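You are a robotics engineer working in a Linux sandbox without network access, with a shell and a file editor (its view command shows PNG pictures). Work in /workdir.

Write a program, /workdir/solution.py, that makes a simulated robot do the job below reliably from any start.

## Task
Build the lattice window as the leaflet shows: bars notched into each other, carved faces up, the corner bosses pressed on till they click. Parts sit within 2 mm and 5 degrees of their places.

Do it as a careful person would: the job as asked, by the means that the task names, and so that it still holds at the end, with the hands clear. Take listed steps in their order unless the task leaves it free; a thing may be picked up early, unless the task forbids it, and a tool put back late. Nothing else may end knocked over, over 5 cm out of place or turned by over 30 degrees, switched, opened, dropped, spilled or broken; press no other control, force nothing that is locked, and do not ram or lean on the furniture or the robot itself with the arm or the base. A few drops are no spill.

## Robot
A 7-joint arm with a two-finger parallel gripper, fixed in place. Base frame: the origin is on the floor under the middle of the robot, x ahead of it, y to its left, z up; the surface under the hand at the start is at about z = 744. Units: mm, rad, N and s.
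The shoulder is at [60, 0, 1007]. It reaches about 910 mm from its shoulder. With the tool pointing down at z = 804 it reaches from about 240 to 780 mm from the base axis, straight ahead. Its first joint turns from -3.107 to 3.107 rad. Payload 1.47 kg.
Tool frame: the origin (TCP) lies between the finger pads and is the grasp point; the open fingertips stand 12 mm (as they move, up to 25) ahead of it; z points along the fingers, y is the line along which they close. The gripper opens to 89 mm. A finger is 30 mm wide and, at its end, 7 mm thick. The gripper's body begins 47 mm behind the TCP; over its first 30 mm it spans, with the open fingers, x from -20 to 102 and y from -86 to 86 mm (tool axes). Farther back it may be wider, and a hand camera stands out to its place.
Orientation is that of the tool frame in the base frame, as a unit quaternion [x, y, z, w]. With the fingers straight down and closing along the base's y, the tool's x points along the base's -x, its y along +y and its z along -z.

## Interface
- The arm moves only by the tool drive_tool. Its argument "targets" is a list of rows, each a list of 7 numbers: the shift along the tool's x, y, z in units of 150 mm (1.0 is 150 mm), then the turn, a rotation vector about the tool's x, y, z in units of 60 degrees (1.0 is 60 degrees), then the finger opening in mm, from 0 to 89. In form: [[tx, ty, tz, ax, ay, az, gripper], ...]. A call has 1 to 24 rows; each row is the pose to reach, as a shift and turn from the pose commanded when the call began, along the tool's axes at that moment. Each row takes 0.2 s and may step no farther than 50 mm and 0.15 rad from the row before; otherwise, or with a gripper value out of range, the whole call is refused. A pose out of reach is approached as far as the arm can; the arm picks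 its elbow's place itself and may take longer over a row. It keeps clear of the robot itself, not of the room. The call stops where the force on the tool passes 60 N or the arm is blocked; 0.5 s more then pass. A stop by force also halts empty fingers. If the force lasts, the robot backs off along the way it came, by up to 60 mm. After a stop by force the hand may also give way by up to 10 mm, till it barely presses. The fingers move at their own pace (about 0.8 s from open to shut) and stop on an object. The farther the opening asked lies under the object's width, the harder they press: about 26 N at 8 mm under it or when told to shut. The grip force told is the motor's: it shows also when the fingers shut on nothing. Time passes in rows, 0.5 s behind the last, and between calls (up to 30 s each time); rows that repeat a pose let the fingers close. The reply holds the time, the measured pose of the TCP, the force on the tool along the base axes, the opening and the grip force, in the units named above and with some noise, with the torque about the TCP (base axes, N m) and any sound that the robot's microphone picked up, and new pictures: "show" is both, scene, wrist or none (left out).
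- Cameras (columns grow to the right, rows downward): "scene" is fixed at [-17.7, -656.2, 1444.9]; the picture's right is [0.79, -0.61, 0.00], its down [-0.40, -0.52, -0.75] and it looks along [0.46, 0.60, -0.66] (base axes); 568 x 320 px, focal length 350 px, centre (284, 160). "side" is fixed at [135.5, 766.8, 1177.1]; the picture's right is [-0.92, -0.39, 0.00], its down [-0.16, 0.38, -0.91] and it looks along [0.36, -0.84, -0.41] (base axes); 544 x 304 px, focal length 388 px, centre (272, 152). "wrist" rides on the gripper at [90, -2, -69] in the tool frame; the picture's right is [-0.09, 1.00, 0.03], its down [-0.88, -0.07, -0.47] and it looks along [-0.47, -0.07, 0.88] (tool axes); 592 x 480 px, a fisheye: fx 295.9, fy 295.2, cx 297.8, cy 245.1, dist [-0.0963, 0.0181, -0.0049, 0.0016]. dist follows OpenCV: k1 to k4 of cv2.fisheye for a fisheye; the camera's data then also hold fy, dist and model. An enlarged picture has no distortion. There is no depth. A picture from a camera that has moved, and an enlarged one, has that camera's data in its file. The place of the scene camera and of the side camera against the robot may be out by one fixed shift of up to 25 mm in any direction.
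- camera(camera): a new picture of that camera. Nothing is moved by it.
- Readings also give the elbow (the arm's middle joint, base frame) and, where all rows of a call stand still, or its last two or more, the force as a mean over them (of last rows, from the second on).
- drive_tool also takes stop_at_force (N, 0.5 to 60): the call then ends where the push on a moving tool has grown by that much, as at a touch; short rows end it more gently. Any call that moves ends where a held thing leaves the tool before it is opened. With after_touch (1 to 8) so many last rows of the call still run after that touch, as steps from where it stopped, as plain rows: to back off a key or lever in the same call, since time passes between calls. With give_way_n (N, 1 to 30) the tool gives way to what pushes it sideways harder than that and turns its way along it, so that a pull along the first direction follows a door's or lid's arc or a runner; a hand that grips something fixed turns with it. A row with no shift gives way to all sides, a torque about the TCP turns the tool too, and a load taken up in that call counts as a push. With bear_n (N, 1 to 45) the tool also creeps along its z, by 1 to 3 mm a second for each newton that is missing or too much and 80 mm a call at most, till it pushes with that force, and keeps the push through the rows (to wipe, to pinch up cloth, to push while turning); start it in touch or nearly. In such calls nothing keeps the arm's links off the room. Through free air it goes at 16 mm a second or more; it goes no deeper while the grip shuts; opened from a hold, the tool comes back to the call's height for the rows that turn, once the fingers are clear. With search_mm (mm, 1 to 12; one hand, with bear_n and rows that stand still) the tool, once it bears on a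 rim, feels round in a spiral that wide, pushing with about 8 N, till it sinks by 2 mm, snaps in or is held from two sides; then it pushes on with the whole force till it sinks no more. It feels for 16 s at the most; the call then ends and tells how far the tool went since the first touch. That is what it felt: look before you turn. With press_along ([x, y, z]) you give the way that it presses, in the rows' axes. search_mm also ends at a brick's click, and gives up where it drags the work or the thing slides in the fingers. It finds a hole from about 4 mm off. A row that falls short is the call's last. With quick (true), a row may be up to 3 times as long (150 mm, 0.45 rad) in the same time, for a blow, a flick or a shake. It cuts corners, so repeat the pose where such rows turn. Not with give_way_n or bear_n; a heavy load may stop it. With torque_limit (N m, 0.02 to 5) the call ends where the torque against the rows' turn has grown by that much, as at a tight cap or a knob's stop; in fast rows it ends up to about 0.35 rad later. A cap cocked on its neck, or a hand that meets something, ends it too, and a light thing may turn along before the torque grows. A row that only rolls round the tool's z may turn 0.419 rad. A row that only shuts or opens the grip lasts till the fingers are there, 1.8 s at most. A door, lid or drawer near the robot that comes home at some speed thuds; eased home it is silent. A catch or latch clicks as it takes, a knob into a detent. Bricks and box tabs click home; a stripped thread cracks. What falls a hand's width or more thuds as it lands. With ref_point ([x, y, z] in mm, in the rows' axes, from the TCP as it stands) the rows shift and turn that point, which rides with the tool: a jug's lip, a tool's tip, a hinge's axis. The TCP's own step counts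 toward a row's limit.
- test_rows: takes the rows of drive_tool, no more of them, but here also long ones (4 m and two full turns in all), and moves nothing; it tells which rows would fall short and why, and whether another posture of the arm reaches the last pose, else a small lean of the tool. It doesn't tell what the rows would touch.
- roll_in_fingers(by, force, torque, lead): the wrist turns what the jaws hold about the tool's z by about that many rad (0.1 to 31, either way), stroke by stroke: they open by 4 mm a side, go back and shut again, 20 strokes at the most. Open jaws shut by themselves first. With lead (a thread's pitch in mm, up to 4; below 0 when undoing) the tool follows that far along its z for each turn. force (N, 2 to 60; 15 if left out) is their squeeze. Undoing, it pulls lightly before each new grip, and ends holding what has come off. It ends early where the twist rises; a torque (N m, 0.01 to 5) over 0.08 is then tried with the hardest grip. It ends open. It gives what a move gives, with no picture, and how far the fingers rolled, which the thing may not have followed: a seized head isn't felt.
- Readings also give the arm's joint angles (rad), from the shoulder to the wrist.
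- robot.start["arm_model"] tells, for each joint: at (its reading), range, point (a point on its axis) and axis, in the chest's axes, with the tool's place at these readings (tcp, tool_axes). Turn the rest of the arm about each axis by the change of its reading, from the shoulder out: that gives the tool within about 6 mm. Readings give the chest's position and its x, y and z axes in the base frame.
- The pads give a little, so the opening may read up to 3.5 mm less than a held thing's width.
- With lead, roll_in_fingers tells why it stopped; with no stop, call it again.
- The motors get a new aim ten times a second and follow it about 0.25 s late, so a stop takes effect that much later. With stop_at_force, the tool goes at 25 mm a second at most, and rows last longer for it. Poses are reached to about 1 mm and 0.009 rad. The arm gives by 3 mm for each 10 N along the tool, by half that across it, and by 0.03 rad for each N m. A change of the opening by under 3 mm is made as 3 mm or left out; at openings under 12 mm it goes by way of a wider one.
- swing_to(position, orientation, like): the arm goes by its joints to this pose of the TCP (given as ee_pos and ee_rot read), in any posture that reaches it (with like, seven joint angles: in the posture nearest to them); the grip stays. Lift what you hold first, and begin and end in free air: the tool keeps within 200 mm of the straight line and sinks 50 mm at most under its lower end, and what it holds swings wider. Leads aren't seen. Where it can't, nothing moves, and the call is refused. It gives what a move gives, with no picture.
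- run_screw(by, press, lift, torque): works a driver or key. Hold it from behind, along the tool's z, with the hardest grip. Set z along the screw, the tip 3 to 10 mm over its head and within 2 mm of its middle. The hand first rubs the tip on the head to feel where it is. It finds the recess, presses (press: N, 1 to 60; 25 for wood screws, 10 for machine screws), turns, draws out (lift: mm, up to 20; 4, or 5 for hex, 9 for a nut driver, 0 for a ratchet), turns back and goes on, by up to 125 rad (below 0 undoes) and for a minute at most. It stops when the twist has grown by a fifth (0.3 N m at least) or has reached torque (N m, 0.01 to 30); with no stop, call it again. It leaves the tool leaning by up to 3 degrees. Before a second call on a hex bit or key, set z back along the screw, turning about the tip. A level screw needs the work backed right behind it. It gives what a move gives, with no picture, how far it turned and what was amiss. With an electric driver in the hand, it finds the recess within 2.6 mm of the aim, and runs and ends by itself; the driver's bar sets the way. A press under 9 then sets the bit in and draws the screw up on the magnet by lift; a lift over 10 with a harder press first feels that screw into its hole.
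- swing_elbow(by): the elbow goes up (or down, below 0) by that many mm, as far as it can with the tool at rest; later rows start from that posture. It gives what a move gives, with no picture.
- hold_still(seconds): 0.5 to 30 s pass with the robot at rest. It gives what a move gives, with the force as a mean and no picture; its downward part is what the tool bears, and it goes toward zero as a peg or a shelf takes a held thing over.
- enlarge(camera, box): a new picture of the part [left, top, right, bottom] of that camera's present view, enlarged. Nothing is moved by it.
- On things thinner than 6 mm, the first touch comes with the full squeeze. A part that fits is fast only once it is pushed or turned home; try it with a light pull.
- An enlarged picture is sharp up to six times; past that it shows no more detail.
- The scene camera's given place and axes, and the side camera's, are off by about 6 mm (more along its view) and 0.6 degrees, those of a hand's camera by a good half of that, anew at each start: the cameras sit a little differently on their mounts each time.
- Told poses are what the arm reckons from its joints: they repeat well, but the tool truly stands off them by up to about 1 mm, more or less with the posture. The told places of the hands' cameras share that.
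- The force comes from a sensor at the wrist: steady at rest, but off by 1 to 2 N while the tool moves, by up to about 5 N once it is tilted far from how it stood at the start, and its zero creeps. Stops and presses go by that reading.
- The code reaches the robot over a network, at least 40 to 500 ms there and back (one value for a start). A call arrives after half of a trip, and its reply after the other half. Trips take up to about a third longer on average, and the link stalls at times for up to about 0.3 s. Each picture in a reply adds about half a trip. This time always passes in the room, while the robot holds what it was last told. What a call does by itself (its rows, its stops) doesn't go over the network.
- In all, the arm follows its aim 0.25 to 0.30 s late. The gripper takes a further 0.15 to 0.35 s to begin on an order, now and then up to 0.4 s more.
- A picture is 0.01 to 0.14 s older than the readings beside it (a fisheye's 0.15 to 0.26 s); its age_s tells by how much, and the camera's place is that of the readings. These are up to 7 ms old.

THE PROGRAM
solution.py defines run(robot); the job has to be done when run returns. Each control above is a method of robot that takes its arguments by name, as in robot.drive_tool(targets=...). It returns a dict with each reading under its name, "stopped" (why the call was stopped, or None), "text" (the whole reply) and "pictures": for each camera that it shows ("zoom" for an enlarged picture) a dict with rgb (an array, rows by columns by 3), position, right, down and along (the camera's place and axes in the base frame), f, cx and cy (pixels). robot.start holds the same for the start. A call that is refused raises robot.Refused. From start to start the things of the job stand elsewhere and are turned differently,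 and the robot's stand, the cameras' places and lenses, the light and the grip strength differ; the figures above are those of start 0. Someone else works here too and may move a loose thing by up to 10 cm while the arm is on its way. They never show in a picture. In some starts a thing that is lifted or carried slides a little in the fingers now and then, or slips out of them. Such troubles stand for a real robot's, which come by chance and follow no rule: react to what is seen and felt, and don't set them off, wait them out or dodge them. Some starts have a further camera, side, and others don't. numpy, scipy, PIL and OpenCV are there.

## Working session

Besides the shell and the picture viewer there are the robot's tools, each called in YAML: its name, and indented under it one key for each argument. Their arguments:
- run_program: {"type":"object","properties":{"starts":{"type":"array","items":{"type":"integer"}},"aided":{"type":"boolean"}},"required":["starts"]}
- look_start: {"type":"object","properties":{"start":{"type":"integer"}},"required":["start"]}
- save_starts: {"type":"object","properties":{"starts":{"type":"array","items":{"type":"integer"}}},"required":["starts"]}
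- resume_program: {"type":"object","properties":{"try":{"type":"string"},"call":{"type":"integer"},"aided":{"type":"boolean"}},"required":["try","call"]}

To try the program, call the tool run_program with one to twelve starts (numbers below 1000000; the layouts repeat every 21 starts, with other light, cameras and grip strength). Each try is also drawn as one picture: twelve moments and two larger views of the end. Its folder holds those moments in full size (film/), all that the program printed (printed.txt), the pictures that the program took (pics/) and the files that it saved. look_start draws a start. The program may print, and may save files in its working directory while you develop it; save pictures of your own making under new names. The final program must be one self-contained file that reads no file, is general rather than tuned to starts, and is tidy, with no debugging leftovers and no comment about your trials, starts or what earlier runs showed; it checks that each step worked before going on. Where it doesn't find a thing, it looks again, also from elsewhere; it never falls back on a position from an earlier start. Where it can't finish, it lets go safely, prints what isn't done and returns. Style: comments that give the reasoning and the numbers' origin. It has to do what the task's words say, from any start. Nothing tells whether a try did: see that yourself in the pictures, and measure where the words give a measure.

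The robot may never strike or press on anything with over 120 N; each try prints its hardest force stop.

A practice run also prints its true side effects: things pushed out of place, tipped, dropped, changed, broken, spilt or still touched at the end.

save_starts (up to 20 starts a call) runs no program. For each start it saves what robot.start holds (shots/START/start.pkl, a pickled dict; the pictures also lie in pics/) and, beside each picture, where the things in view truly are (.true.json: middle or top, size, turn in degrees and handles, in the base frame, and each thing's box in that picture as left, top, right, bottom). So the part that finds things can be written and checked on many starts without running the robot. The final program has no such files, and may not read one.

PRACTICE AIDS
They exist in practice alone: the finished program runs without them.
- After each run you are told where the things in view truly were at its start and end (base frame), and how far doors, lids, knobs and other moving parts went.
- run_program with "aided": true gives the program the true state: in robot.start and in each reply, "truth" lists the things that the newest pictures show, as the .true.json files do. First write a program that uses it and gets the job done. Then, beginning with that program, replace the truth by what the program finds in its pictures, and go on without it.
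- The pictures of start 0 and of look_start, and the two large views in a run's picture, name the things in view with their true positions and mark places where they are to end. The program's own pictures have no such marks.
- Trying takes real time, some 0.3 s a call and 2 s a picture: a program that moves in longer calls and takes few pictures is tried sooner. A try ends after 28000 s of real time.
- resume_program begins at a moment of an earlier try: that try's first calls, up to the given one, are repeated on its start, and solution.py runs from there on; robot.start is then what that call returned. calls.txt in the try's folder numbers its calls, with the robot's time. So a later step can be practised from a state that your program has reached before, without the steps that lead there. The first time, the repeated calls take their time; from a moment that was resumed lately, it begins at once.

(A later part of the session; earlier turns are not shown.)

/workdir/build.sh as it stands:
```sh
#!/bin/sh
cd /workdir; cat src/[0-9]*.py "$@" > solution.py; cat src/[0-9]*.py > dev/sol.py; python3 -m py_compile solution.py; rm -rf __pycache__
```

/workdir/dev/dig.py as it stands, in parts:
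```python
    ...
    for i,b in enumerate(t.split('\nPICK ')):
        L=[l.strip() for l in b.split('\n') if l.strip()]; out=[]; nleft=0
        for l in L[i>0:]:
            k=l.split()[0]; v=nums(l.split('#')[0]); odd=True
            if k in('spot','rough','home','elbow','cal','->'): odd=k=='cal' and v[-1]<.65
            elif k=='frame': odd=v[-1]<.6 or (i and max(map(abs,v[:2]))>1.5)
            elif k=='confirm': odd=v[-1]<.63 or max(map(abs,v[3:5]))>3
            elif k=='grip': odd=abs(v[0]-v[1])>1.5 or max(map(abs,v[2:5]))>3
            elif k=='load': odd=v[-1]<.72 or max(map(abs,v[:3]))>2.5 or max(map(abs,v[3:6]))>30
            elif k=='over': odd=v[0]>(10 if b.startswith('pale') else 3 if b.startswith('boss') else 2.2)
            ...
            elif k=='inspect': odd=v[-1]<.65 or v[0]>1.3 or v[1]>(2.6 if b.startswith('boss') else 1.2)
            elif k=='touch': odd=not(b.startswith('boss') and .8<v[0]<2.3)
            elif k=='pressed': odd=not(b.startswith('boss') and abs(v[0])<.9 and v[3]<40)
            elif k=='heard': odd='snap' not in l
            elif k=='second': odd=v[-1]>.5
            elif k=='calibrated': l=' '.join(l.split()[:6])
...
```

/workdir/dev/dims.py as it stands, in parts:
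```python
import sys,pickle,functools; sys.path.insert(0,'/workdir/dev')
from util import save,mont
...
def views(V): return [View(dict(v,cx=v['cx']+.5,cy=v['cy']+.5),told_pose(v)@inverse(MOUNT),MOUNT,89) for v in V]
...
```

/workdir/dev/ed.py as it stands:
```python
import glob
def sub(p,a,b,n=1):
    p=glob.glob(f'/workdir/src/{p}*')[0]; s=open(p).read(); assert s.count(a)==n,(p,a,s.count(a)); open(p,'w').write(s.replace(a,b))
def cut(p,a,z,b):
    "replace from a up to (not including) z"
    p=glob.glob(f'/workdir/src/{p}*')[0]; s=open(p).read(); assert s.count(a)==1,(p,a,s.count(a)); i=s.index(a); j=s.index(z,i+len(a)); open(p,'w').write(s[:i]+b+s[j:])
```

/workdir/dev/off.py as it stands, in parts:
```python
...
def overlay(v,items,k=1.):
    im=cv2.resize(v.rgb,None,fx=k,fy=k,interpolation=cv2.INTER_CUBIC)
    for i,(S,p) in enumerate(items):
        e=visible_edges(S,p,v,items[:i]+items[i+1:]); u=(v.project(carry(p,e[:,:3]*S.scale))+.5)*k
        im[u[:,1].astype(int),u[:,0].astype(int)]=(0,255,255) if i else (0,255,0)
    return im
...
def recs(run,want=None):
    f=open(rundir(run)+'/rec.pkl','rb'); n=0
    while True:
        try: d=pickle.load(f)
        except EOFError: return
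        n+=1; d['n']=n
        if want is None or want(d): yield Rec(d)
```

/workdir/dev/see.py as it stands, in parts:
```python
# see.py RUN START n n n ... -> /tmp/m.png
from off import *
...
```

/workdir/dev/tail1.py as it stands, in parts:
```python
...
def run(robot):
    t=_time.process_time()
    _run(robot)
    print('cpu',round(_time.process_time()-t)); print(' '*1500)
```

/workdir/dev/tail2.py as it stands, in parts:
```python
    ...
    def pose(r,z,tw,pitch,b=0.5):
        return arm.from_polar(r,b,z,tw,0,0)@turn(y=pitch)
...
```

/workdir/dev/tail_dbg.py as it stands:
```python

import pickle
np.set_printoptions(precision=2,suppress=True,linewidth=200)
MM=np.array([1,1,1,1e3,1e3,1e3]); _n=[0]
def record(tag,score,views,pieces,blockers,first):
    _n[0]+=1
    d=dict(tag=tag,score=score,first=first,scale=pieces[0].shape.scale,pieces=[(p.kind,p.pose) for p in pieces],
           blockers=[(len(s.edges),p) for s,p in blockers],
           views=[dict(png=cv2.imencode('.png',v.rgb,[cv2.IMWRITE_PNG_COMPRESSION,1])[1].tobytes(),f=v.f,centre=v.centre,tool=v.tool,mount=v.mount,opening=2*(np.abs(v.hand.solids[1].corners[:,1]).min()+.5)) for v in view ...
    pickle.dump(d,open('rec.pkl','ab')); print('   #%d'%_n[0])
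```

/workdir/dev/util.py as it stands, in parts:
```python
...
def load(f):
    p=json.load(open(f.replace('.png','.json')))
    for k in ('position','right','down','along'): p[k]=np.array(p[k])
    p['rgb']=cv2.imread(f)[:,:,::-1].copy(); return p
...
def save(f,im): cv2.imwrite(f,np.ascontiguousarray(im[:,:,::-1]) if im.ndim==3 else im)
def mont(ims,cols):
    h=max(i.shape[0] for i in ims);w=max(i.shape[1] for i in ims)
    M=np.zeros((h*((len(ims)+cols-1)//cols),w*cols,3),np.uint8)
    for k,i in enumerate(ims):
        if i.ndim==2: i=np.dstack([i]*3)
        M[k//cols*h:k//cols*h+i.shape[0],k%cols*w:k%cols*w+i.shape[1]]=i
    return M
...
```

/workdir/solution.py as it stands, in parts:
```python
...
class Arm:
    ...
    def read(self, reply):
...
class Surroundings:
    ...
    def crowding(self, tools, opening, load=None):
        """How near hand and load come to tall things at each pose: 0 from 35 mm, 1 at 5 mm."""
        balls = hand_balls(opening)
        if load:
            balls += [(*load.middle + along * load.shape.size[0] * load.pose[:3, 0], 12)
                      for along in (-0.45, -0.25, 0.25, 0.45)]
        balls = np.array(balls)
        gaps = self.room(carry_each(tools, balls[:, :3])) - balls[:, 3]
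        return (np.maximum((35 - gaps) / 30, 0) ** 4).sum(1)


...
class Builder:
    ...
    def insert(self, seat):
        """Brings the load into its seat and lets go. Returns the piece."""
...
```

```bash
cd /workdir && cat > /tmp/e.py <<'E'
import sys; sys.path.insert(0,'/workdir/dev')
from ed import *
cut('55','''            balls += [(*load.middle''','''        balls = np.array(balls)''','''            length, width, _ = load.shape.size
            balls += [(*load.middle + along * (length - width) * load.pose[:3, 0], width / 2 + 3)
                      for along in np.linspace(-0.5, 0.5, 5)]
''')
E
python3 /tmp/e.py; python3 - <<'E'
s=open('/workdir/dev/tail1.py').read(); print(s)
E
sed -i "s/print(' '\*1500)/print('.\\\\n'*0+' '*1500+'.')/" dev/tail1.py; sed -i 's/opening=2\*(np.abs(v.hand.solids\[1\].corners\[:,1\]).min()+.5)/opening=v.opening/' dev/tail_dbg.py; ./build.sh dev/tail_dbg.py dev/tail1.py; tail -3 solution.py
```

```text
_run=run
import time as _time
def run(robot):
    t=_time.process_time()
    _run(robot)
    print('cpu',round(_time.process_time()-t)); print(' '*1500)

    t=_time.process_time()
    _run(robot)
    print('cpu',round(_time.process_time()-t)); print('.\n'*0+' '*1500+'.')
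```

run_program:
  starts: [10,11,15,17,18,19]

```text
start 10: the program ran to its end; ended at 1527 s after 849 calls; force stops 0; side effects: none; picture: runs/019_start10/film.png
truly, at the start (base frame, mm): dark lattice bar middle [367.0, 164.0, 754.0], turned -98.0 degrees; pale lattice bar middle [344.0, -373.0, 754.0], turned 87.0 degrees; dark lattice bar middle [808.0, 120.0, 754.0], turned -180.0 degrees; pale lattice bar middle [508.0, 188.0, 754.0], turned -99.0 degrees; dark lattice bar middle [551.0, 191.0, 754.0], turned -98.0 degrees; pale lattice bar middle [589.0, 141.0, 754.0], turned -90.0 degrees; dark lattice bar middle [625.0, 206.0, 754.0], turned -81.0 degrees; pale lattice bar middle [462.0, 196.0, 754.0], turned 77.0 degrees; side moulding middle [459.0, -517.0, 752.0], turned 78.0 degrees; cross moulding middle [398.0, -424.0, 752.0], turned -94.0 degrees; side moulding middle [425.0, 245.0, 752.0], turned -105.0 degrees; cross moulding middle [531.0, -405.0, 752.0], turned -93.0 degrees; peacock crest middle [615.0, -338.0, 753.0], turned 138.0 degrees; corner boss middle [576.0, -375.0, 754.0], turned -151.0 degrees; corner boss middle [644.0, -427.0, 754.0], turned 138.0 degrees; corner boss middle [680.0, -139.0, 754.0], turned -155.0 degrees
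truly, at the end (base frame, mm): dark lattice bar middle [426.0, -120.0, 763.0], turned 87.0 degrees; pale lattice bar middle [473.0, -174.0, 763.0], turned 177.0 degrees; dark lattice bar middle [459.0, -122.0, 763.0], turned 87.0 degrees; pale lattice bar middle [477.0, -106.0, 763.0], turned 177.0 degrees; dark lattice bar middle [527.0, -126.0, 763.0], turned 87.0 degrees; pale lattice bar middle [479.0, -72.0, 763.0], turned 177.0 degrees; dark lattice bar middle [493.0, -124.0, 763.0], turned -93.0 degrees; pale lattice bar middle [476.0, -140.0, 763.0], turned -3.0 degrees; side moulding middle [472.0, -216.0, 777.0], turned 177.0 degrees; cross moulding middle [384.0, -118.0, 777.0], turned -93.0 degrees; side moulding middle [481.0, -30.0, 777.0], turned 177.0 degrees; cross moulding middle [570.0, -128.0, 777.0], turned -93.0 degrees; peacock crest middle [616.0, -131.0, 778.0], turned -93.0 degrees; corner boss middle [378.0, -211.0, 792.0], turned -35.0 degrees; corner boss middle [574.0, -35.0, 792.0], turned 73.0 degrees; corner boss middle [564.0, -221.0, 792.0], turned 82.0 degrees
7.08  5.02 -0.86] [-0.79  0.67  0.13  1.92 -0.    0.06 -0.18]
PICK boss [ 580.   -400.    754.22] att 0 seat along 0 pitch 0.00 roll 0.00 spare 12 bite 6.4 cost 0.46 twist 0.1 t 1443.5
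  confirm boss [ 580.   -400.    754.22] [ 1.18 -0.61  0.    0.06] 0.92
   #153
  confirm boss [ 581.18 -400.61  754.23] [-0.15  0.08  0.    3.89] 0.95
   #154
  grip 22.4 23.0 [0.  0.2 0.5] [-0.23  0.45  0.61  4.91  2.82 -2.06]
  load [-0.46  0.2  -0.    0.04  0.02 -0.03] 0.97
   #155
  load [-0.15  0.09 -0.    0.03  0.04 -0.02] 0.9
   #156
   frame [-0.39 -0.03  0.03 -1.76] 0.92
   #157
   home 2 0.36
   left 4.9 [-0.2  0.1 -0.1]
   left 1.9 [-1.   0.6  1.7]
  load [ 0.02 -0.03  0.    0.06  0.06 -0.03] 0.97
   #158
   over 1.9
   frame [ 0.43 -0.06 -0.05  0.76] 0.92
   #159
   frame [-0.17  0.22 -0.02  0.68] 0.92
   #160
  inspect [0.36 2.62] [ 0.35 -0.09  2.62] 0.93
   #161
   touch 1.58
   heard snap [-4.4  1.3 22.4]
   pressed 0.18 [-4.1  1.1 22.1] [-0.1  0.3]
The lattice window is built.
cpu 233
                                                                                                                                                                                                                                                                                                                                                                                                                                                                                                                                                                                                                                                                                                                                                                                                                                                                                                                                                                                                                                                                                                                                                                                                                                                                                                                                                                                                                                                                                                                                                            .

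start 11: the program ran to its end; ended at 1405 s after 870 calls; force stops 0; side effects: none; picture: runs/019_start11/film.png
truly, at the start (base frame, mm): dark lattice bar middle [350.0, 67.0, 752.0], turned -89.0 degrees; pale lattice bar middle [409.0, 230.0, 752.0], turned 87.0 degrees; dark lattice bar middle [726.0, 312.0, 752.0], turned 84.0 degrees; pale lattice bar middle [494.0, 252.0, 752.0], turned -88.0 degrees; dark lattice bar middle [524.0, 287.0, 752.0], turned -89.0 degrees; pale lattice bar middle [597.0, 277.0, 752.0], turned -93.0 degrees; dark lattice bar middle [632.0, 290.0, 752.0], turned -95.0 degrees; pale lattice bar middle [685.0, 225.0, 752.0], turned -92.0 degrees; side moulding middle [377.0, -399.0, 750.0], turned 98.0 degrees; cross moulding middle [436.0, -288.0, 750.0], turned -100.0 degrees; side moulding middle [497.0, -286.0, 750.0], turned -89.0 degrees; cross moulding middle [624.0, -309.0, 750.0], turned -60.0 degrees; peacock crest middle [729.0, -341.0, 751.0], turned 145.0 degrees; corner boss middle [489.0, -450.0, 751.0], turned 76.0 degrees; corner boss middle [737.0, -123.0, 751.0], turned 44.0 degrees; corner boss middle [588.0, -434.0, 751.0], turned -41.0 degrees
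truly, at the end (base frame, mm): dark lattice bar middle [452.0, -20.0, 760.0], turned 91.0 degrees; pale lattice bar middle [501.0, 30.0, 760.0], turned 1.0 degrees; dark lattice bar middle [485.0, -20.0, 760.0], turned -89.0 degrees; pale lattice bar middle [502.0, -3.0, 760.0], turned -179.0 degrees; dark lattice bar middle [519.0, -19.0, 760.0], turned -89.0 degrees; pale lattice bar middle [503.0, -70.0, 760.0], turned -179.0 degrees; dark lattice bar middle [552.0, -19.0, 760.0], turned 91.0 degrees; pale lattice bar middle [503.0, -36.0, 760.0], turned -179.0 degrees; side moulding middle [501.0, 72.0, 775.0], turned -179.0 degrees; cross moulding middle [411.0, -21.0, 775.0], turned -89.0 degrees; side moulding middle [503.0, -112.0, 775.0], turned 0.0 degrees; cross moulding middle [594.0, -19.0, 775.0], turned -89.0 degrees; peacock crest middle [640.0, -18.0, 776.0], turned -89.0 degrees; corner boss middle [410.0, 70.0, 789.0], turned 47.0 degrees; corner boss middle [594.0, -110.0, 789.0], turned -75.0 degrees; corner boss middle [412.0, -112.0, 789.0], turned 78.0 degrees
] 0.9
   #167
   touch 0.4
   pressed 0.3 [-3.8  1.7 13.7] [0. 0.]
PICK boss [ 489.9  -449.38  751.5 ] att 0 seat along 0 pitch 0.00 roll 0.00 spare 12 bite 6.3 cost 0.48 twist -0.2 t 1329.4
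  confirm boss [ 489.9  -449.38  751.5 ] [-0.5  -0.36  0.   -0.12] 0.97
   #168
  confirm boss [ 489.39 -449.74  751.5 ] [-0.13 -0.1  -0.   -0.32] 0.91
   #169
  grip 22.8 22.7 [-0.2  0.5 -0.2] [ 0.22 -0.26  0.37 -3.75 -2.46  4.06]
  load [-0.86  0.35  0.    0.07  0.03  0.04] 0.96
   #170
  load [-0.02  0.02  0.    0.07  0.05  0.03] 0.96
   #171
   frame [0.84 0.29 0.21 0.41] 0.9
   #172
   home 5 0.44
   left 5.6 [-0.4  0.4 -0.5]
   heard snap [-0.1  0.8  0. ]
   left 0.2 [-0.1  0.8  0. ]
  load [-0.   -0.01  0.    0.07 -0.01  0.04] 0.94
   #173
   over 0.2
   frame [ 0.89  0.59 -0.17  1.5 ] 0.94
   #174
   frame [ 0.16 -0.11 -0.17  0.33] 0.92
   #175
  inspect [0.06 1.24] [0.05 0.01 1.24] 0.94
   #176
   touch 0.63
   pressed 0.53 [-3.6  0.  13.4] [0.1 0. ]
The lattice window is built.
cpu 240
                                                                                                                                                                                                                                                                                                                                                                                                                                                                                                                                                                                                                                                                                                                                                                                                                                                                                                                                                                                                                                                                                                                                                                                                                                                                                                                                                                                                                                                                                                                                                            .

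start 15: the program ran to its end; ended at 1815 s after 1021 calls; force stops 0; side effects: none; picture: runs/019_start15/film.png
truly, at the start (base frame, mm): dark lattice bar middle [695.0, 138.0, 749.0], turned -102.0 degrees; pale lattice bar middle [641.0, -1.0, 749.0], turned -5.0 degrees; dark lattice bar middle [542.0, 122.0, 749.0], turned 80.0 degrees; pale lattice bar middle [511.0, 121.0, 749.0], turned 81.0 degrees; dark lattice bar middle [842.0, 97.0, 749.0], turned -23.0 degrees; pale lattice bar middle [625.0, 156.0, 749.0], turned -101.0 degrees; dark lattice bar middle [467.0, -441.0, 749.0], turned 93.0 degrees; pale lattice bar middle [575.0, 117.0, 749.0], turned -97.0 degrees; side moulding middle [326.0, -434.0, 747.0], turned -104.0 degrees; cross moulding middle [434.0, 243.0, 747.0], turned 96.0 degrees; side moulding middle [405.0, -440.0, 747.0], turned 88.0 degrees; cross moulding middle [614.0, -572.0, 747.0], turned -176.0 degrees; peacock crest middle [662.0, -507.0, 748.0], turned 5.0 degrees; corner boss middle [597.0, -357.0, 748.0], turned 147.0 degrees; corner boss middle [736.0, -71.0, 748.0], turned 156.0 degrees; corner boss middle [681.0, -338.0, 748.0], turned -105.0 degrees
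truly, at the end (base frame, mm): dark lattice bar middle [542.0, -158.0, 757.0], turned 82.0 degrees; pale lattice bar middle [498.0, -102.0, 757.0], turned -8.0 degrees; dark lattice bar middle [509.0, -154.0, 757.0], turned -98.0 degrees; pale lattice bar middle [495.0, -135.0, 757.0], turned -8.0 degrees; dark lattice bar middle [442.0, -145.0, 757.0], turned 82.0 degrees; pale lattice bar middle [485.0, -202.0, 757.0], turned 172.0 degrees; dark lattice bar middle [475.0, -150.0, 757.0], turned 82.0 degrees; pale lattice bar middle [490.0, -169.0, 757.0], turned 172.0 degrees; side moulding middle [504.0, -60.0, 772.0], turned -8.0 degrees; cross moulding middle [400.0, -139.0, 772.0], turned -97.0 degrees; side moulding middle [480.0, -243.0, 772.0], turned 172.0 degrees; cross moulding middle [583.0, -164.0, 772.0], turned 82.0 degrees; peacock crest middle [628.0, -171.0, 773.0], turned -98.0 degrees; corner boss middle [571.0, -256.0, 787.0], turned -100.0 degrees; corner boss middle [595.0, -73.0, 787.0], turned -61.0 degrees; corner boss middle [388.0, -231.0, 787.0], turned 37.0 degrees
217
   touch 1.65
   heard snap [-4.4  3.1 20.8]
   pressed 0.45 [-4.1  2.4 20.5] [-0.4  0.1]
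PICK boss [ 655.4  -406.79  747.74] att 0 seat along -10 pitch 0.00 roll 0.00 spare 12 bite 5.7 cost 0.76 twist 0.1 t 1731.1
  confirm boss [ 655.4  -406.79  747.74] [ 0.5  -0.19 -0.    0.01] 0.81
   #218
  confirm boss [ 655.89 -406.98  747.74] [ 0.02 -0.17 -0.    2.  ] 0.8
   #219
  grip 22.9 22.8 [-0.3  0.5  0.6] [ 0.05 -0.22  0.28 -2.43 -1.4   0.38]
  load [ 0.64 -0.42 -0.    0.03  0.09  0.03] 0.74
   #220
  load [-0.44  0.29  0.   -0.03 -0.05 -0.03] 0.89
   #221
   frame [-0.04  0.33 -0.29 -0.72] 0.94
   #222
   home 7 0.65
   left 2.6 [-0.4  0.6  0.8]
  load [ 0.06 -0.04 -0.   -0.02 -0.06 -0.02] 0.94
   #223
   over 2.6
   frame [-0.19  0.05 -0.14 -0.45] 0.92
   #224
   frame [0.12 0.16 0.25 0.69] 0.9
   #225
  inspect [0.38 2.8 ] [-0.3  0.2  2.8] 0.81
   #226
   touch 2.03
   heard snap [-5.1  0.5 33.9]
   pressed 0.83 [-4.7 -0.1 33.4] [-0.7  0.3]
The lattice window is built.
cpu 328
                                                                                                                                                                                                                                                                                                                                                                                                                                                                                                                                                                                                                                                                                                                                                                                                                                                                                                                                                                                                                                                                                                                                                                                                                                                                                                                                                                                                                                                                                                                                                        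    .

start 17: the program ran to its end; ended at 1570 s after 850 calls; force stops 0; side effects: none; picture: runs/019_start17/film.png
truly, at the start (base frame, mm): dark lattice bar middle [313.0, 306.0, 746.0], turned -70.0 degrees; pale lattice bar middle [513.0, 420.0, 746.0], turned 116.0 degrees; dark lattice bar middle [397.0, 396.0, 746.0], turned -83.0 degrees; pale lattice bar middle [443.0, -226.0, 746.0], turned 90.0 degrees; dark lattice bar middle [598.0, 355.0, 746.0], turned 93.0 degrees; pale lattice bar middle [660.0, 224.0, 746.0], turned 95.0 degrees; dark lattice bar middle [494.0, -223.0, 746.0], turned -84.0 degrees; pale lattice bar middle [340.0, 330.0, 746.0], turned -72.0 degrees; side moulding middle [373.0, -233.0, 744.0], turned -86.0 degrees; cross moulding middle [445.0, 348.0, 744.0], turned 86.0 degrees; side moulding middle [637.0, 468.0, 744.0], turned 107.0 degrees; cross moulding middle [597.0, -274.0, 744.0], turned -82.0 degrees; peacock crest middle [756.0, -299.0, 745.0], turned 63.0 degrees; corner boss middle [666.0, 75.0, 746.0], turned 180.0 degrees; corner boss middle [642.0, -238.0, 746.0], turned -101.0 degrees; corner boss middle [673.0, -153.0, 746.0], turned 65.0 degrees
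truly, at the end (base frame, mm): dark lattice bar middle [406.0, 54.0, 755.0], turned 96.0 degrees; pale lattice bar middle [459.0, 42.0, 755.0], turned 6.0 degrees; dark lattice bar middle [440.0, 57.0, 755.0], turned -84.0 degrees; pale lattice bar middle [463.0, 8.0, 755.0], turned -174.0 degrees; dark lattice bar middle [508.0, 65.0, 755.0], turned 96.0 degrees; pale lattice bar middle [452.0, 110.0, 755.0], turned 6.0 degrees; dark lattice bar middle [475.0, 60.0, 755.0], turned 96.0 degrees; pale lattice bar middle [455.0, 76.0, 755.0], turned -174.0 degrees; side moulding middle [468.0, -35.0, 770.0], turned 6.0 degrees; cross moulding middle [551.0, 69.0, 770.0], turned 96.0 degrees; side moulding middle [447.0, 154.0, 770.0], turned 6.0 degrees; cross moulding middle [363.0, 49.0, 770.0], turned 96.0 degrees; peacock crest middle [598.0, 74.0, 771.0], turned -84.0 degrees; corner boss middle [561.0, -25.0, 785.0], turned 126.0 degrees; corner boss middle [353.0, 143.0, 785.0], turned -156.0 degrees; corner boss middle [373.0, -45.0, 785.0], turned -169.0 degrees
2 1.76] [-0.11  0.05  1.76] 0.85
   #178
   touch 0.46
   pressed 0.36 [-4.9 -0.8 12.8] [0. 0.]
PICK boss [ 641.08 -238.    746.15] att 0 seat along 0 pitch 0.00 roll 0.00 spare 12 bite 6.5 cost 0.48 twist -0.1 t 1492.5
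  confirm boss [ 641.08 -238.    746.15] [0.47 0.47 0.   0.11] 0.97
   #179
  confirm boss [ 641.54 -237.53  746.15] [-0.12  0.14  0.    2.87] 0.95
   #180
  grip 22.8 23.4 [-0.5 -0.3 -0.9] [ 0.41 -0.23 -0.06  6.29  0.44 -2.98]
  load [ 0.6  -0.07  0.   -0.02 -0.01 -0.02] 0.93
   #181
  load [-0.01  0.02 -0.   -0.   -0.   -0.01] 0.89
   #182
   frame [-0.32 -0.47 -0.27  0.36] 0.93
   #183
   home 5 0.3
   heard snap [-0.1 -0.3 -3.3]
   left 0.5 [-0.1 -0.3 -3.3]
  load [-0.06  0.03 -0.    0.   -0.01 -0.02] 1.0
   #184
   over 0.5
   frame [ 0.05 -0.11  0.12  2.01] 0.93
   #185
   frame [ 0.12 -0.    0.12  0.49] 0.91
   #186
  inspect [0.06 1.69] [ 0.06 -0.01  1.69] 0.72
   #187
   touch 0.69
   pressed 0.59 [-3.8 -1.3 12.2] [0. 0.]
The lattice window is built.
cpu 278
                                                                                                                                                                                                                                                                                                                                                                                                                                                                                                                                                                                                                                                                                                                                                                                                                                                                                                                                                                                                                                                                                                                                                                                                                                                                                                                                                                                                                                                                                                                                                            .

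start 18: the program ran to its end; ended at 1227 s after 898 calls; force stops 0; side effects: none; picture: runs/019_start18/film.png
truly, at the start (base frame, mm): dark lattice bar middle [450.0, 101.0, 757.0], turned -107.0 degrees; pale lattice bar middle [472.0, 78.0, 757.0], turned -106.0 degrees; dark lattice bar middle [533.0, -610.0, 757.0], turned 77.0 degrees; pale lattice bar middle [350.0, -538.0, 757.0], turned 56.0 degrees; dark lattice bar middle [569.0, 45.0, 757.0], turned 74.0 degrees; pale lattice bar middle [691.0, 34.0, 757.0], turned -106.0 degrees; dark lattice bar middle [423.0, 123.0, 757.0], turned 74.0 degrees; pale lattice bar middle [334.0, -436.0, 757.0], turned 86.0 degrees; side moulding middle [790.0, 69.0, 755.0], turned -121.0 degrees; cross moulding middle [649.0, 98.0, 755.0], turned 77.0 degrees; side moulding middle [701.0, -179.0, 755.0], turned 71.0 degrees; cross moulding middle [547.0, 116.0, 755.0], turned 74.0 degrees; peacock crest middle [651.0, -505.0, 756.0], turned -176.0 degrees; corner boss middle [386.0, -575.0, 757.0], turned 79.0 degrees; corner boss middle [273.0, -528.0, 757.0], turned 110.0 degrees; corner boss middle [566.0, -412.0, 757.0], turned 107.0 degrees
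truly, at the end (base frame, mm): dark lattice bar middle [448.0, -187.0, 765.0], turned 77.0 degrees; pale lattice bar middle [498.0, -182.0, 765.0], turned 167.0 degrees; dark lattice bar middle [541.0, -209.0, 765.0], turned 77.0 degrees; pale lattice bar middle [491.0, -214.0, 765.0], turned 167.0 degrees; dark lattice bar middle [510.0, -202.0, 765.0], turned -103.0 degrees; pale lattice bar middle [506.0, -151.0, 765.0], turned 167.0 degrees; dark lattice bar middle [479.0, -194.0, 765.0], turned -103.0 degrees; pale lattice bar middle [484.0, -245.0, 765.0], turned 167.0 degrees; side moulding middle [515.0, -112.0, 779.0], turned 167.0 degrees; cross moulding middle [581.0, -218.0, 779.0], turned 77.0 degrees; side moulding middle [475.0, -284.0, 779.0], turned -13.0 degrees; cross moulding middle [409.0, -177.0, 779.0], turned -103.0 degrees; peacock crest middle [623.0, -228.0, 780.0], turned -103.0 degrees; corner boss middle [429.0, -92.0, 793.0], turned 35.0 degrees; corner boss middle [600.0, -132.0, 793.0], turned 66.0 degrees; corner boss middle [560.0, -303.0, 793.0], turned -146.0 degrees
#166
   touch 1.94
   heard snap [-4.4  1.3 15.4]
   pressed 0.74 [-4.7  1.1 15. ] [0.1 0.2]
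PICK boss [ 272.96 -528.03  756.88] att 0 seat along 0 pitch 0.00 roll 0.00 spare 12 bite 6.1 cost 0.46 twist 0.1 t 1170.4
  confirm boss [ 272.96 -528.03  756.88] [ 0.17 -0.02  0.    0.01] 0.83
   #167
  confirm boss [ 273.13 -528.05  756.88] [ 0.19  0.09 -0.    4.34] 0.82
   #168
  grip 21.7 21.7 [ 0.1 -0.3  0.3] [-0.39  0.15  0.18  1.95  3.45 -2.78]
  load [-0.15  0.35 -0.   -0.07 -0.04 -0.  ] 0.83
   #169
  load [-0.03  0.02 -0.   -0.05 -0.04 -0.01] 0.89
   #170
   frame [-0.02  0.53 -0.17  1.92] 0.91
   #171
   home 2 0.29
   left 2.4 [0.1 0.6 0.7]
  load [ 0.01 -0.03 -0.   -0.05 -0.05 -0.01] 0.98
   #172
   over 2.5
   frame [-0.2  -0.1  -0.07 -0.87] 0.83
   #173
   frame [-0.45 -0.26  0.42 -0.86] 0.88
   #174
  inspect [0.39 2.32] [0.36 0.16 2.32] 0.85
   #175
   touch 1.75
   heard snap [-1.9  0.4 11.5]
   pressed 0.45 [-3.7  1.2 13. ] [-0.2  0.4]
The lattice window is built.
cpu 272
                                                                                                                                                                                                                                                                                                                                                                                                                                                                                                                                                                                                                                                                                                                                                                                                                                                                                                                                                                                                                                                                                                                                                                                                                                                                                                                                                                                                                                                                                                                                                       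     .

start 19: the program ran to its end; ended at 1430 s after 886 calls; force stops 0; side effects: none; picture: runs/019_start19/film.png
truly, at the start (base frame, mm): dark lattice bar middle [330.0, 431.0, 757.0], turned 78.0 degrees; pale lattice bar middle [391.0, 373.0, 757.0], turned -86.0 degrees; dark lattice bar middle [561.0, -145.0, 757.0], turned 81.0 degrees; pale lattice bar middle [401.0, -185.0, 757.0], turned 97.0 degrees; dark lattice bar middle [525.0, 375.0, 757.0], turned -91.0 degrees; pale lattice bar middle [561.0, 387.0, 757.0], turned -86.0 degrees; dark lattice bar middle [602.0, 428.0, 757.0], turned -98.0 degrees; pale lattice bar middle [645.0, 469.0, 757.0], turned -96.0 degrees; side moulding middle [482.0, 436.0, 755.0], turned 96.0 degrees; cross moulding middle [434.0, 397.0, 755.0], turned 103.0 degrees; side moulding middle [510.0, -195.0, 755.0], turned -91.0 degrees; cross moulding middle [451.0, -213.0, 755.0], turned 96.0 degrees; peacock crest middle [715.0, -42.0, 756.0], turned -113.0 degrees; corner boss middle [342.0, -29.0, 757.0], turned 104.0 degrees; corner boss middle [711.0, 132.0, 757.0], turned 42.0 degrees; corner boss middle [760.0, -98.0, 757.0], turned -38.0 degrees
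truly, at the end (base frame, mm): dark lattice bar middle [445.0, 126.0, 765.0], turned 89.0 degrees; pale lattice bar middle [495.0, 173.0, 765.0], turned 179.0 degrees; dark lattice bar middle [542.0, 124.0, 765.0], turned 89.0 degrees; pale lattice bar middle [493.0, 76.0, 765.0], turned 179.0 degrees; dark lattice bar middle [510.0, 124.0, 765.0], turned 89.0 degrees; pale lattice bar middle [494.0, 141.0, 765.0], turned 179.0 degrees; dark lattice bar middle [477.0, 125.0, 765.0], turned -91.0 degrees; pale lattice bar middle [493.0, 108.0, 765.0], turned 179.0 degrees; side moulding middle [495.0, 212.0, 779.0], turned 179.0 degrees; cross moulding middle [404.0, 126.0, 779.0], turned 89.0 degrees; side moulding middle [492.0, 35.0, 779.0], turned -1.0 degrees; cross moulding middle [582.0, 123.0, 779.0], turned -91.0 degrees; peacock crest middle [627.0, 122.0, 780.0], turned -91.0 degrees; corner boss middle [403.0, 37.0, 793.0], turned -167.0 degrees; corner boss middle [583.0, 212.0, 793.0], turned -109.0 degrees; corner boss middle [581.0, 34.0, 793.0], turned 82.0 degrees
 750.] [ 1.6  -0.16 -1.79  2.17  2.46 -5.46] [ 0.39  0.74 -0.47  1.8  -0.99  0.48  1.99]
PICK boss [ 700.   -100.    757.56] att 0 seat along 0 pitch 0.00 roll 0.00 spare 12 bite 6.1 cost 0.51 twist -0.4 t 1354.0
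  confirm boss [ 700.   -100.    757.56] [ 0.03 -1.43  0.   -0.01] 0.83
   #176
  confirm boss [ 700.02 -101.43  757.56] [-0.68  0.58  0.   -4.44] 0.95
   #177
  grip 21.6 22.0 [-0.4 -0.1 -0.4] [ 0.5  -0.23  0.1  -2.46 -1.42  2.18]
  load [ 0.05  0.06  0.   -0.01  0.01  0.02] 0.97
   #178
  load [-0.19  0.1   0.    0.02  0.04  0.  ] 0.94
   #179
   frame [-0.14 -0.45 -0.13  0.48] 0.85
   #180
   home 6 0.45
   left 1.8 [-0.4  0.3 -0.6]
  load [ 0.06 -0.04  0.    0.02  0.08  0.01] 0.92
   #181
   over 1.8
   frame [ 0.2  -0.08  0.1   1.05] 0.86
   #182
   frame [-0.28 -0.05 -0.08 -0.13] 0.93
   #183
  inspect [0.29 2.36] [0.23 0.16 2.36] 0.72
   #184
   touch 1.66
   heard snap [-6.3 -2.4 36.2]
   pressed 0.36 [-5.8 -2.3 36.9] [-0.1  0. ]
The lattice window is built.
cpu 307
                                                                                                                                                                                                                                                                                                                                                                                                                                                                                                                                                                                                                                                                                                                                                                                                                                                                                                                                                                                                                                                                                                                                                                                                                                                                                                                                                                                                                                                                                                                                                            .
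```

```bash
cd /workdir && cat > dev/tail1.py <<'E'
_run=run
import time as _time
def run(robot):
    t=_time.process_time()
    _run(robot)
    print('cpu',round(_time.process_time()-t)); print('.\n'*25)
E
python3 - <<'E'
s=open('/workdir/dev/dig.py').read()
s=s.replace("if l.strip()]","if l.strip(' .')]").replace(".8<v[0]<2.3","0<v[0]<2.3").replace("'cal','->')","'cal','->','straighten')").replace("odd=v[-1]<.72 or","odd=v[-1]<.6 or").replace("elif k=='second': odd=v[-1]>.5","elif k=='second': odd=v[-1]>.5 and not(out and out[-1].startswith('second'))\n            elif k=='crowd': odd=v[1]>.7")
open('/workdir/dev/dig.py','w').write(s)
E
python3 dev/dig.py 19 | cut -c1-600
```

```text
== 019_start10
calibrated [475 -123 745] -1.627 1.0563 | touch 0.43 [0.3 -0.1 0.1] | leaflet [-11.79 237 0.06] 399 0.98 | missing [] 17
dark bar [808 119 754] bench along -93 pitch -0.30 roll -0.06 bite 8.6 cost 2.07 twist -0.2 t 537 :: put [640 200 746]-0.29
side moulding [459 -517 752] seat bite 10 cost 0.68 twist -0.9 t 981 :: frame [-0.05 -0.03 0.27 0.19] 0.53 #101
boss [680 -139 754] seat along 10 bite 5.7 cost 0.80 twist -2.4 t 1164 :: inspect [0.35 2.63] [-0.26 0.24 2.63] 0.77 #130
boss [693 -509 754] bench along 10 pitch -0.50 bite 5.1 cost 0.90 twist 0.2 t 1402 :: put [580 -400 746]0.26
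boss [580 -400 754] seat bite 6.4 cost 0.46 twist 0.1 t 1443 :: inspect [0.36 2.62] [0.35 -0.09 2.62] 0.93 #161 | The lattice window is built. | cpu 233
== 019_start11
calibrated [500 -22.3 743] -1.558 1.0396 | touch -0.02 [-0.3 0.2 0.2] | leaflet [22.33 281 -0.05] 441 0.88 | missing [] 17
dark bar [350 67 752] seat along -58 bite 14 cost 0.77 twist -2.0 t 303 :: confirm dark bar [349 67.46 752] [-30.3 6.13 0. 6.32] 0.79 #2 | dark bar: it is no longer where it lay
crest [728 -341 750] bench pitch -0.20 bite 9.2 cost 0.21 twist -0.1 t 786 :: crest: stopped in row 7: the held thing left the tool; the commanded pose is now the measured one | second crest [697 -265 749] up [-0.02 -0.02 1.] low -2.0 0.91 0.79 #87
crest [697 -265 749] seat bite 11 cost 0.14 twist -1.7 t 859 :: load [0.08 -0.25 0. 0.28 -0.07 2.09] 0.53 #98
side moulding [376 -398 749] seat along 8 bite 9.9 cost 0.73 twist -0.5 t 964 :: load [-0.07 0.11 -3.88 -0.2 16.8 0.49] 0.91 #116
cross moulding [624 -309 749] seat along -50 bite 9.9 cost 0.68 twist -0.6 t 1069 :: over 7.9 | left 0.9 [-2.6 1.2 4.3] | over 2.7 | inspect [0.84 1.29] [-0.27 0.78 0.88] 0.94 #140
boss [684 17 751] seat bite 6.3 cost 0.46 twist -0.0 t 1131 :: load [1.72 -0.02 -0. 0.01 -0. 0.02] 0.44 #144 | load [-0.08 -0.01 -0. 0.01 -0. 0.02] 0.46 #146
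boss [489 -449 751] seat bite 6.3 cost 0.48 twist -0.2 t 1329 :: The lattice window is built. | cpu 240
== 019_start15
calibrated [491 -151 740] -1.705 1.0446 | touch -0.51 [-0.2 0. 0.2] | leaflet [-5.43 268 -0.] 433 0.76 | missing [] 17
dark bar [692 138 748] seat bite 13 cost 0.53 twist 1.1 t 378 :: confirm dark bar [693 138 748] [-11.89 -3.53 0. 39.87] 0.11 #20 | dark bar: it is no longer where it lay | second dark bar [744 167 748] up [0. -0.02 1.] low -0.0 0.74 0.82 #26
dark bar [840 97 748] bench pitch -0.40 bite 11 cost 0.47 twist -0.5 t 512 :: put [700 140 739]0.59
pale bar [623 155 748] seat bite 6.3 cost 0.58 twist 1.1 t 769 :: pale bar: stopped in row 7: the held thing left the tool; the commanded pose is now the measured one | second pale bar [604 91.13 748] up [-0.01 -0.93 0.38] low -0.6 0.89 0.63 #90
pale bar [605 90 745] att 2 bench along -25 bite 8.4 cost 0.38 twist 1.0 t 850 :: put [607 76.8 830]0.35
pale bar [600 80 830] att 1 bench along -5 pitch -0.98 bite 8.0 cost 1.06 twist -0.6 t 897 :: grip 0.0 10.4 [-0.6 0.4 0.2] [-0.03 -8.8 10.22 70.49 -42.82 -43.1] | pale bar: the fingers didn't close on its width of 10 mm | frame [0.17 2.25 -0.08 -0.22] 0.78 #103 | frame [0.17 2.24 -0.06 -0.26] 0.77 #104 | confirm pale bar [598 77.87 830] [0.02 -1.61 2.53 -0.09] 0.04 #105 #106 | second pale bar [691 46.93 748] up [0.01 0. 1.] low -0.0 0.98 0.57 #107
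pale bar [691 46 748] seat bite 6.3 cost 0.60 twist -0.5 t 983 :: frame [-0.18 -1.83 -1.19 0.28] 0.87 #116
crest [660 -505 747] bench along 10 pitch -0.50 bite 8.5 cost 0.70 twist -0.8 t 1046 :: confirm crest [660 -505 747] [0.07 -0.79 0. -4.99] 0.62 #121 | put [540 -440 739]0.84
crest [540 -440 747] seat bite 11 cost 0.12 twist 2.3 t 1087 :: load [-0.01 0.76 0. 0.12 -0.2 -0.3] 0.35 #128 | crest: it doesn't sit in the fingers as it should | load [0.02 0.57 0. -0.19 -0.07 -0.46] 0.25 #129 | setting it down: it doesn't sit in the fingers as it should | second crest [519 -339 747] up [0.01 0.05 1.] low -1.1 0.91 0.86 #137
crest [519 -339 747] seat bite 11 cost 0.09 twist 0.6 t 1177 :: load [0.01 0.82 -0. -0.56 0.28 -0.19] 0.44 #144 | load [0.01 0.06 -0. -0.64 0.23 0.83] 0.44 #145 | load [0.01 -0.02 -0. -0.59 0.15 1.15] 0.46 #147
cross moulding [432 242 746] seat bite 9.9 cost 0.52 twist 1.1 t 1346 :: load [0.25 -0.01 -3.35 0.1 -5.28 -0.17] 0.95 #172
cross moulding [613 -570 746] bench pitch -0.60 bite 7.4 cost 0.75 twist 0.9 t 1410 :: put [500 -480 739]0.82
boss [595 -356 747] seat bite 6.4 cost 0.47 twist 0.1 t 1510 :: inspect [0.17 2.64] [0.03 0.16 2.64] 0.93 #199
boss [734 -70 747] seat along 10 bite 5.7 cost 0.89 twist 2.2 t 1586 :: inspect [0.24 2.84] [-0.2 0.1 2.84] 0.84 #208
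boss [655 -406 747] seat along -10 bite 5.7 cost 0.76 twist 0.1 t 1731 :: inspect [0.38 2.8] [-0.3 0.2 2.8] 0.81 #226 | The lattice window is built. | cpu 328
== 019_start17
calibrated [456 59.5 738] -1.465 1.073 | touch -0.56 [-0.2 0.3 0.1] | leaflet [61.94 262 0.04] 433 0.81 | missing [] 17
dark bar [313 305 746] seat bite 13 cost 0.53 twist 1.0 t 322 :: confirm dark bar [313 305 746] [32. -1.48 -0.01 -2.52] 0.21 #2 | dark bar: it is no longer where it lay | second dark bar [303 367 746] up [0. -0.01 1.] low -0.0 0.77 0.75 #8
crest [754 -299 745] bench pitch -0.20 bite 9.6 cost 0.20 twist -0.1 t 879 :: put [500 -300 738]0.63
crest [500 -300 745] seat bite 11 cost 0.55 twist -1.4 t 918 :: load [-0.29 0.13 -0. 0.03 0.49 -2.3] 0.51 #94 | crest: stopped in row 6: the held thing left the tool; the commanded pose is now the measured one | second crest [516 -276 745] up [-0. 0.01 1.] low -0.0 0.92 0.79 #101
crest [516 -276 745] seat bite 11 cost 0.56 twist -1.2 t 989 :: load [-0.52 0.11 0. 0.04 0.43 -1.37] 0.59 #108 | load [-0.09 -0.1 -0. 0.15 0.54 -1.8] 0.54 #109 | load [0.03 -0.07 -0. 0.09 0.69 -1.92] 0.5 #111
side moulding [371 -233 744] seat bite 10 cost 0.68 twist -0.9 t 1053 :: frame [0.51 -0.3 -0.04 3.23] 0.59 #121
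cross moulding [595 -274 744] seat bite 10 cost 0.52 twist -1.0 t 1230 :: over 6.4 | left -1.0 [-0.8 -0.9 2.1]
boss [641 -238 746] seat bite 6.5 cost 0.48 twist -0.1 t 1492 :: The lattice window is built. | cpu 278
== 019_start18
calibrated [494 -197 749] -1.803 0.9969 | touch 0.06 [0.4 0. 0.3] | leaflet [0.06 248 -0.] 416 0.93 | missing [] 17
dark bar [533 -609 757] bench pitch -0.40 bite 10 cost 0.51 twist -0.9 t 434 :: put [460 -520 749]0.6
pale bar [472 77 757] seat bite 6.0 cost 0.58 twist 1.1 t 507 :: confirm pale bar [471 77.92 757] [-13.06 -1.61 -0. -2.04] 0.04 #42 | pale bar: it is no longer where it lay | second pale bar [448 167 757] up [-0. 0.01 1.] low -0.1 0.95 0.95 #47
crest [650 -504 756] bench along 10 pitch -0.50 bite 8.3 cost 0.68 twist 0.8 t 749 :: put [480 -380 749]0.4
crest [480 -380 756] seat bite 11 cost 0.05 twist -0.8 t 781 :: confirm crest [480 -380 756] [-0.33 0.46 -0. 2.77] 0.59 #96
side moulding [789 69 755] seat along -40 bite 9.5 cost 1.03 twist 1.0 t 873 :: frame [-0.26 0.02 0.21 5.74] 0.54 #117
boss [272 -528 756] seat bite 6.1 cost 0.46 twist 0.1 t 1170 :: The lattice window is built. | cpu 272
== 019_start19
frame [488 125 743] 0.44497929065194386 | frame [457 -198 685] 0.12317901676682037 | calibrated [493 124 748] -1.585 1.0074 | touch 1.01 [-0.2 -0.3 -0.1] | leaflet [-34.65 281 0.13] 449 0.98 | missing ['boss'] 16
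dark bar [330 431 758] seat bite 13 cost 0.48 twist 0.3 t 500 :: confirm dark bar [330 431 758] [41.51 2.87 -0. -2.26] 0.24 #29 | dark bar: it is no longer where it lay | second dark bar [351 499 758] up [0. -0.01 1.] low -0.0 0.8 0.77 #36
boss [760 -98 757] seat bite 6.1 cost 0.59 twist -0.4 t 1208 :: inspect [0.4 2.69] [-0.39 0.08 2.69] 0.84 #160 | pressed 0.45 [-7. -2.2 40.1] [-0.8 -0.1] #161 | second boss [851 -146 757] up [-0.08 0.26 0.96] low -2.4 0.77 0.75 #164
boss [851 -146 757] bench along 10 pitch -0.80 bite 4.3 cost 3.80 twist -0.7 t 1309 :: crowd [0.03 0.95 0.95] 6 | crowd [2.12 2.12 0.] 8 | put [700 -100 750]-1.79
boss [700 -100 757] seat bite 6.1 cost 0.51 twist -0.4 t 1354 :: The lattice window is built. | cpu 307
```

```bash
cd /workdir/dev && cat see.py; cat > see2.py <<'E'
# see2.py run,start,n ... [k=size]
from off import *
ims=[]; size=int(os.environ.get('S',400))
for a in sys.argv[1:]:
    r,s,*ns=map(int,a.split(','))
    for R in recs((r,s),lambda d:d['n'] in ns):
        for v in R.views[:int(os.environ.get('NV',1))]:
            im=overlay(v,[(p.shape,p.pose) for p in R.pieces]+[b for b in R.blockers if 0],size/592); cv2.putText(im,f"{s}#{R.n} {R.tag} {R.score:.2f}",(4,16),0,.5,(255,0,255),2); ims.append(im)
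save('/tmp/m.png',mont(ims,min(len(ims),1600//size)))
E
python3 see2.py 19,15,128,129,144 19,17,94,111 19,11,144,146 18,14,88
```

```text
# see.py RUN START n n n ... -> /tmp/m.png
from off import *
ns=[int(x) for x in sys.argv[3:]]; ims=[]
for r in recs((int(sys.argv[1]),int(sys.argv[2])),lambda d:d['n'] in ns):
    for v in r.views:
        im=overlay(v,[(p.shape,p.pose) for p in r.pieces]+r.blockers); cv2.putText(im,f'{r.n} {r.tag} {r.score:.2f}',(5,18),0,.6,(255,0,255),2); ims.append(cv2.resize(im,(592,592)))
c=min(len(ims),3 if len(ims)!=4 else 2); ims+=[ims[0]*0]*(-len(ims)%c)
cv2.imwrite('/tmp/m.png',np.vstack([np.hstack(ims[i:i+c]) for i in range(0,len(ims),c)])[:,:,::-1])
```

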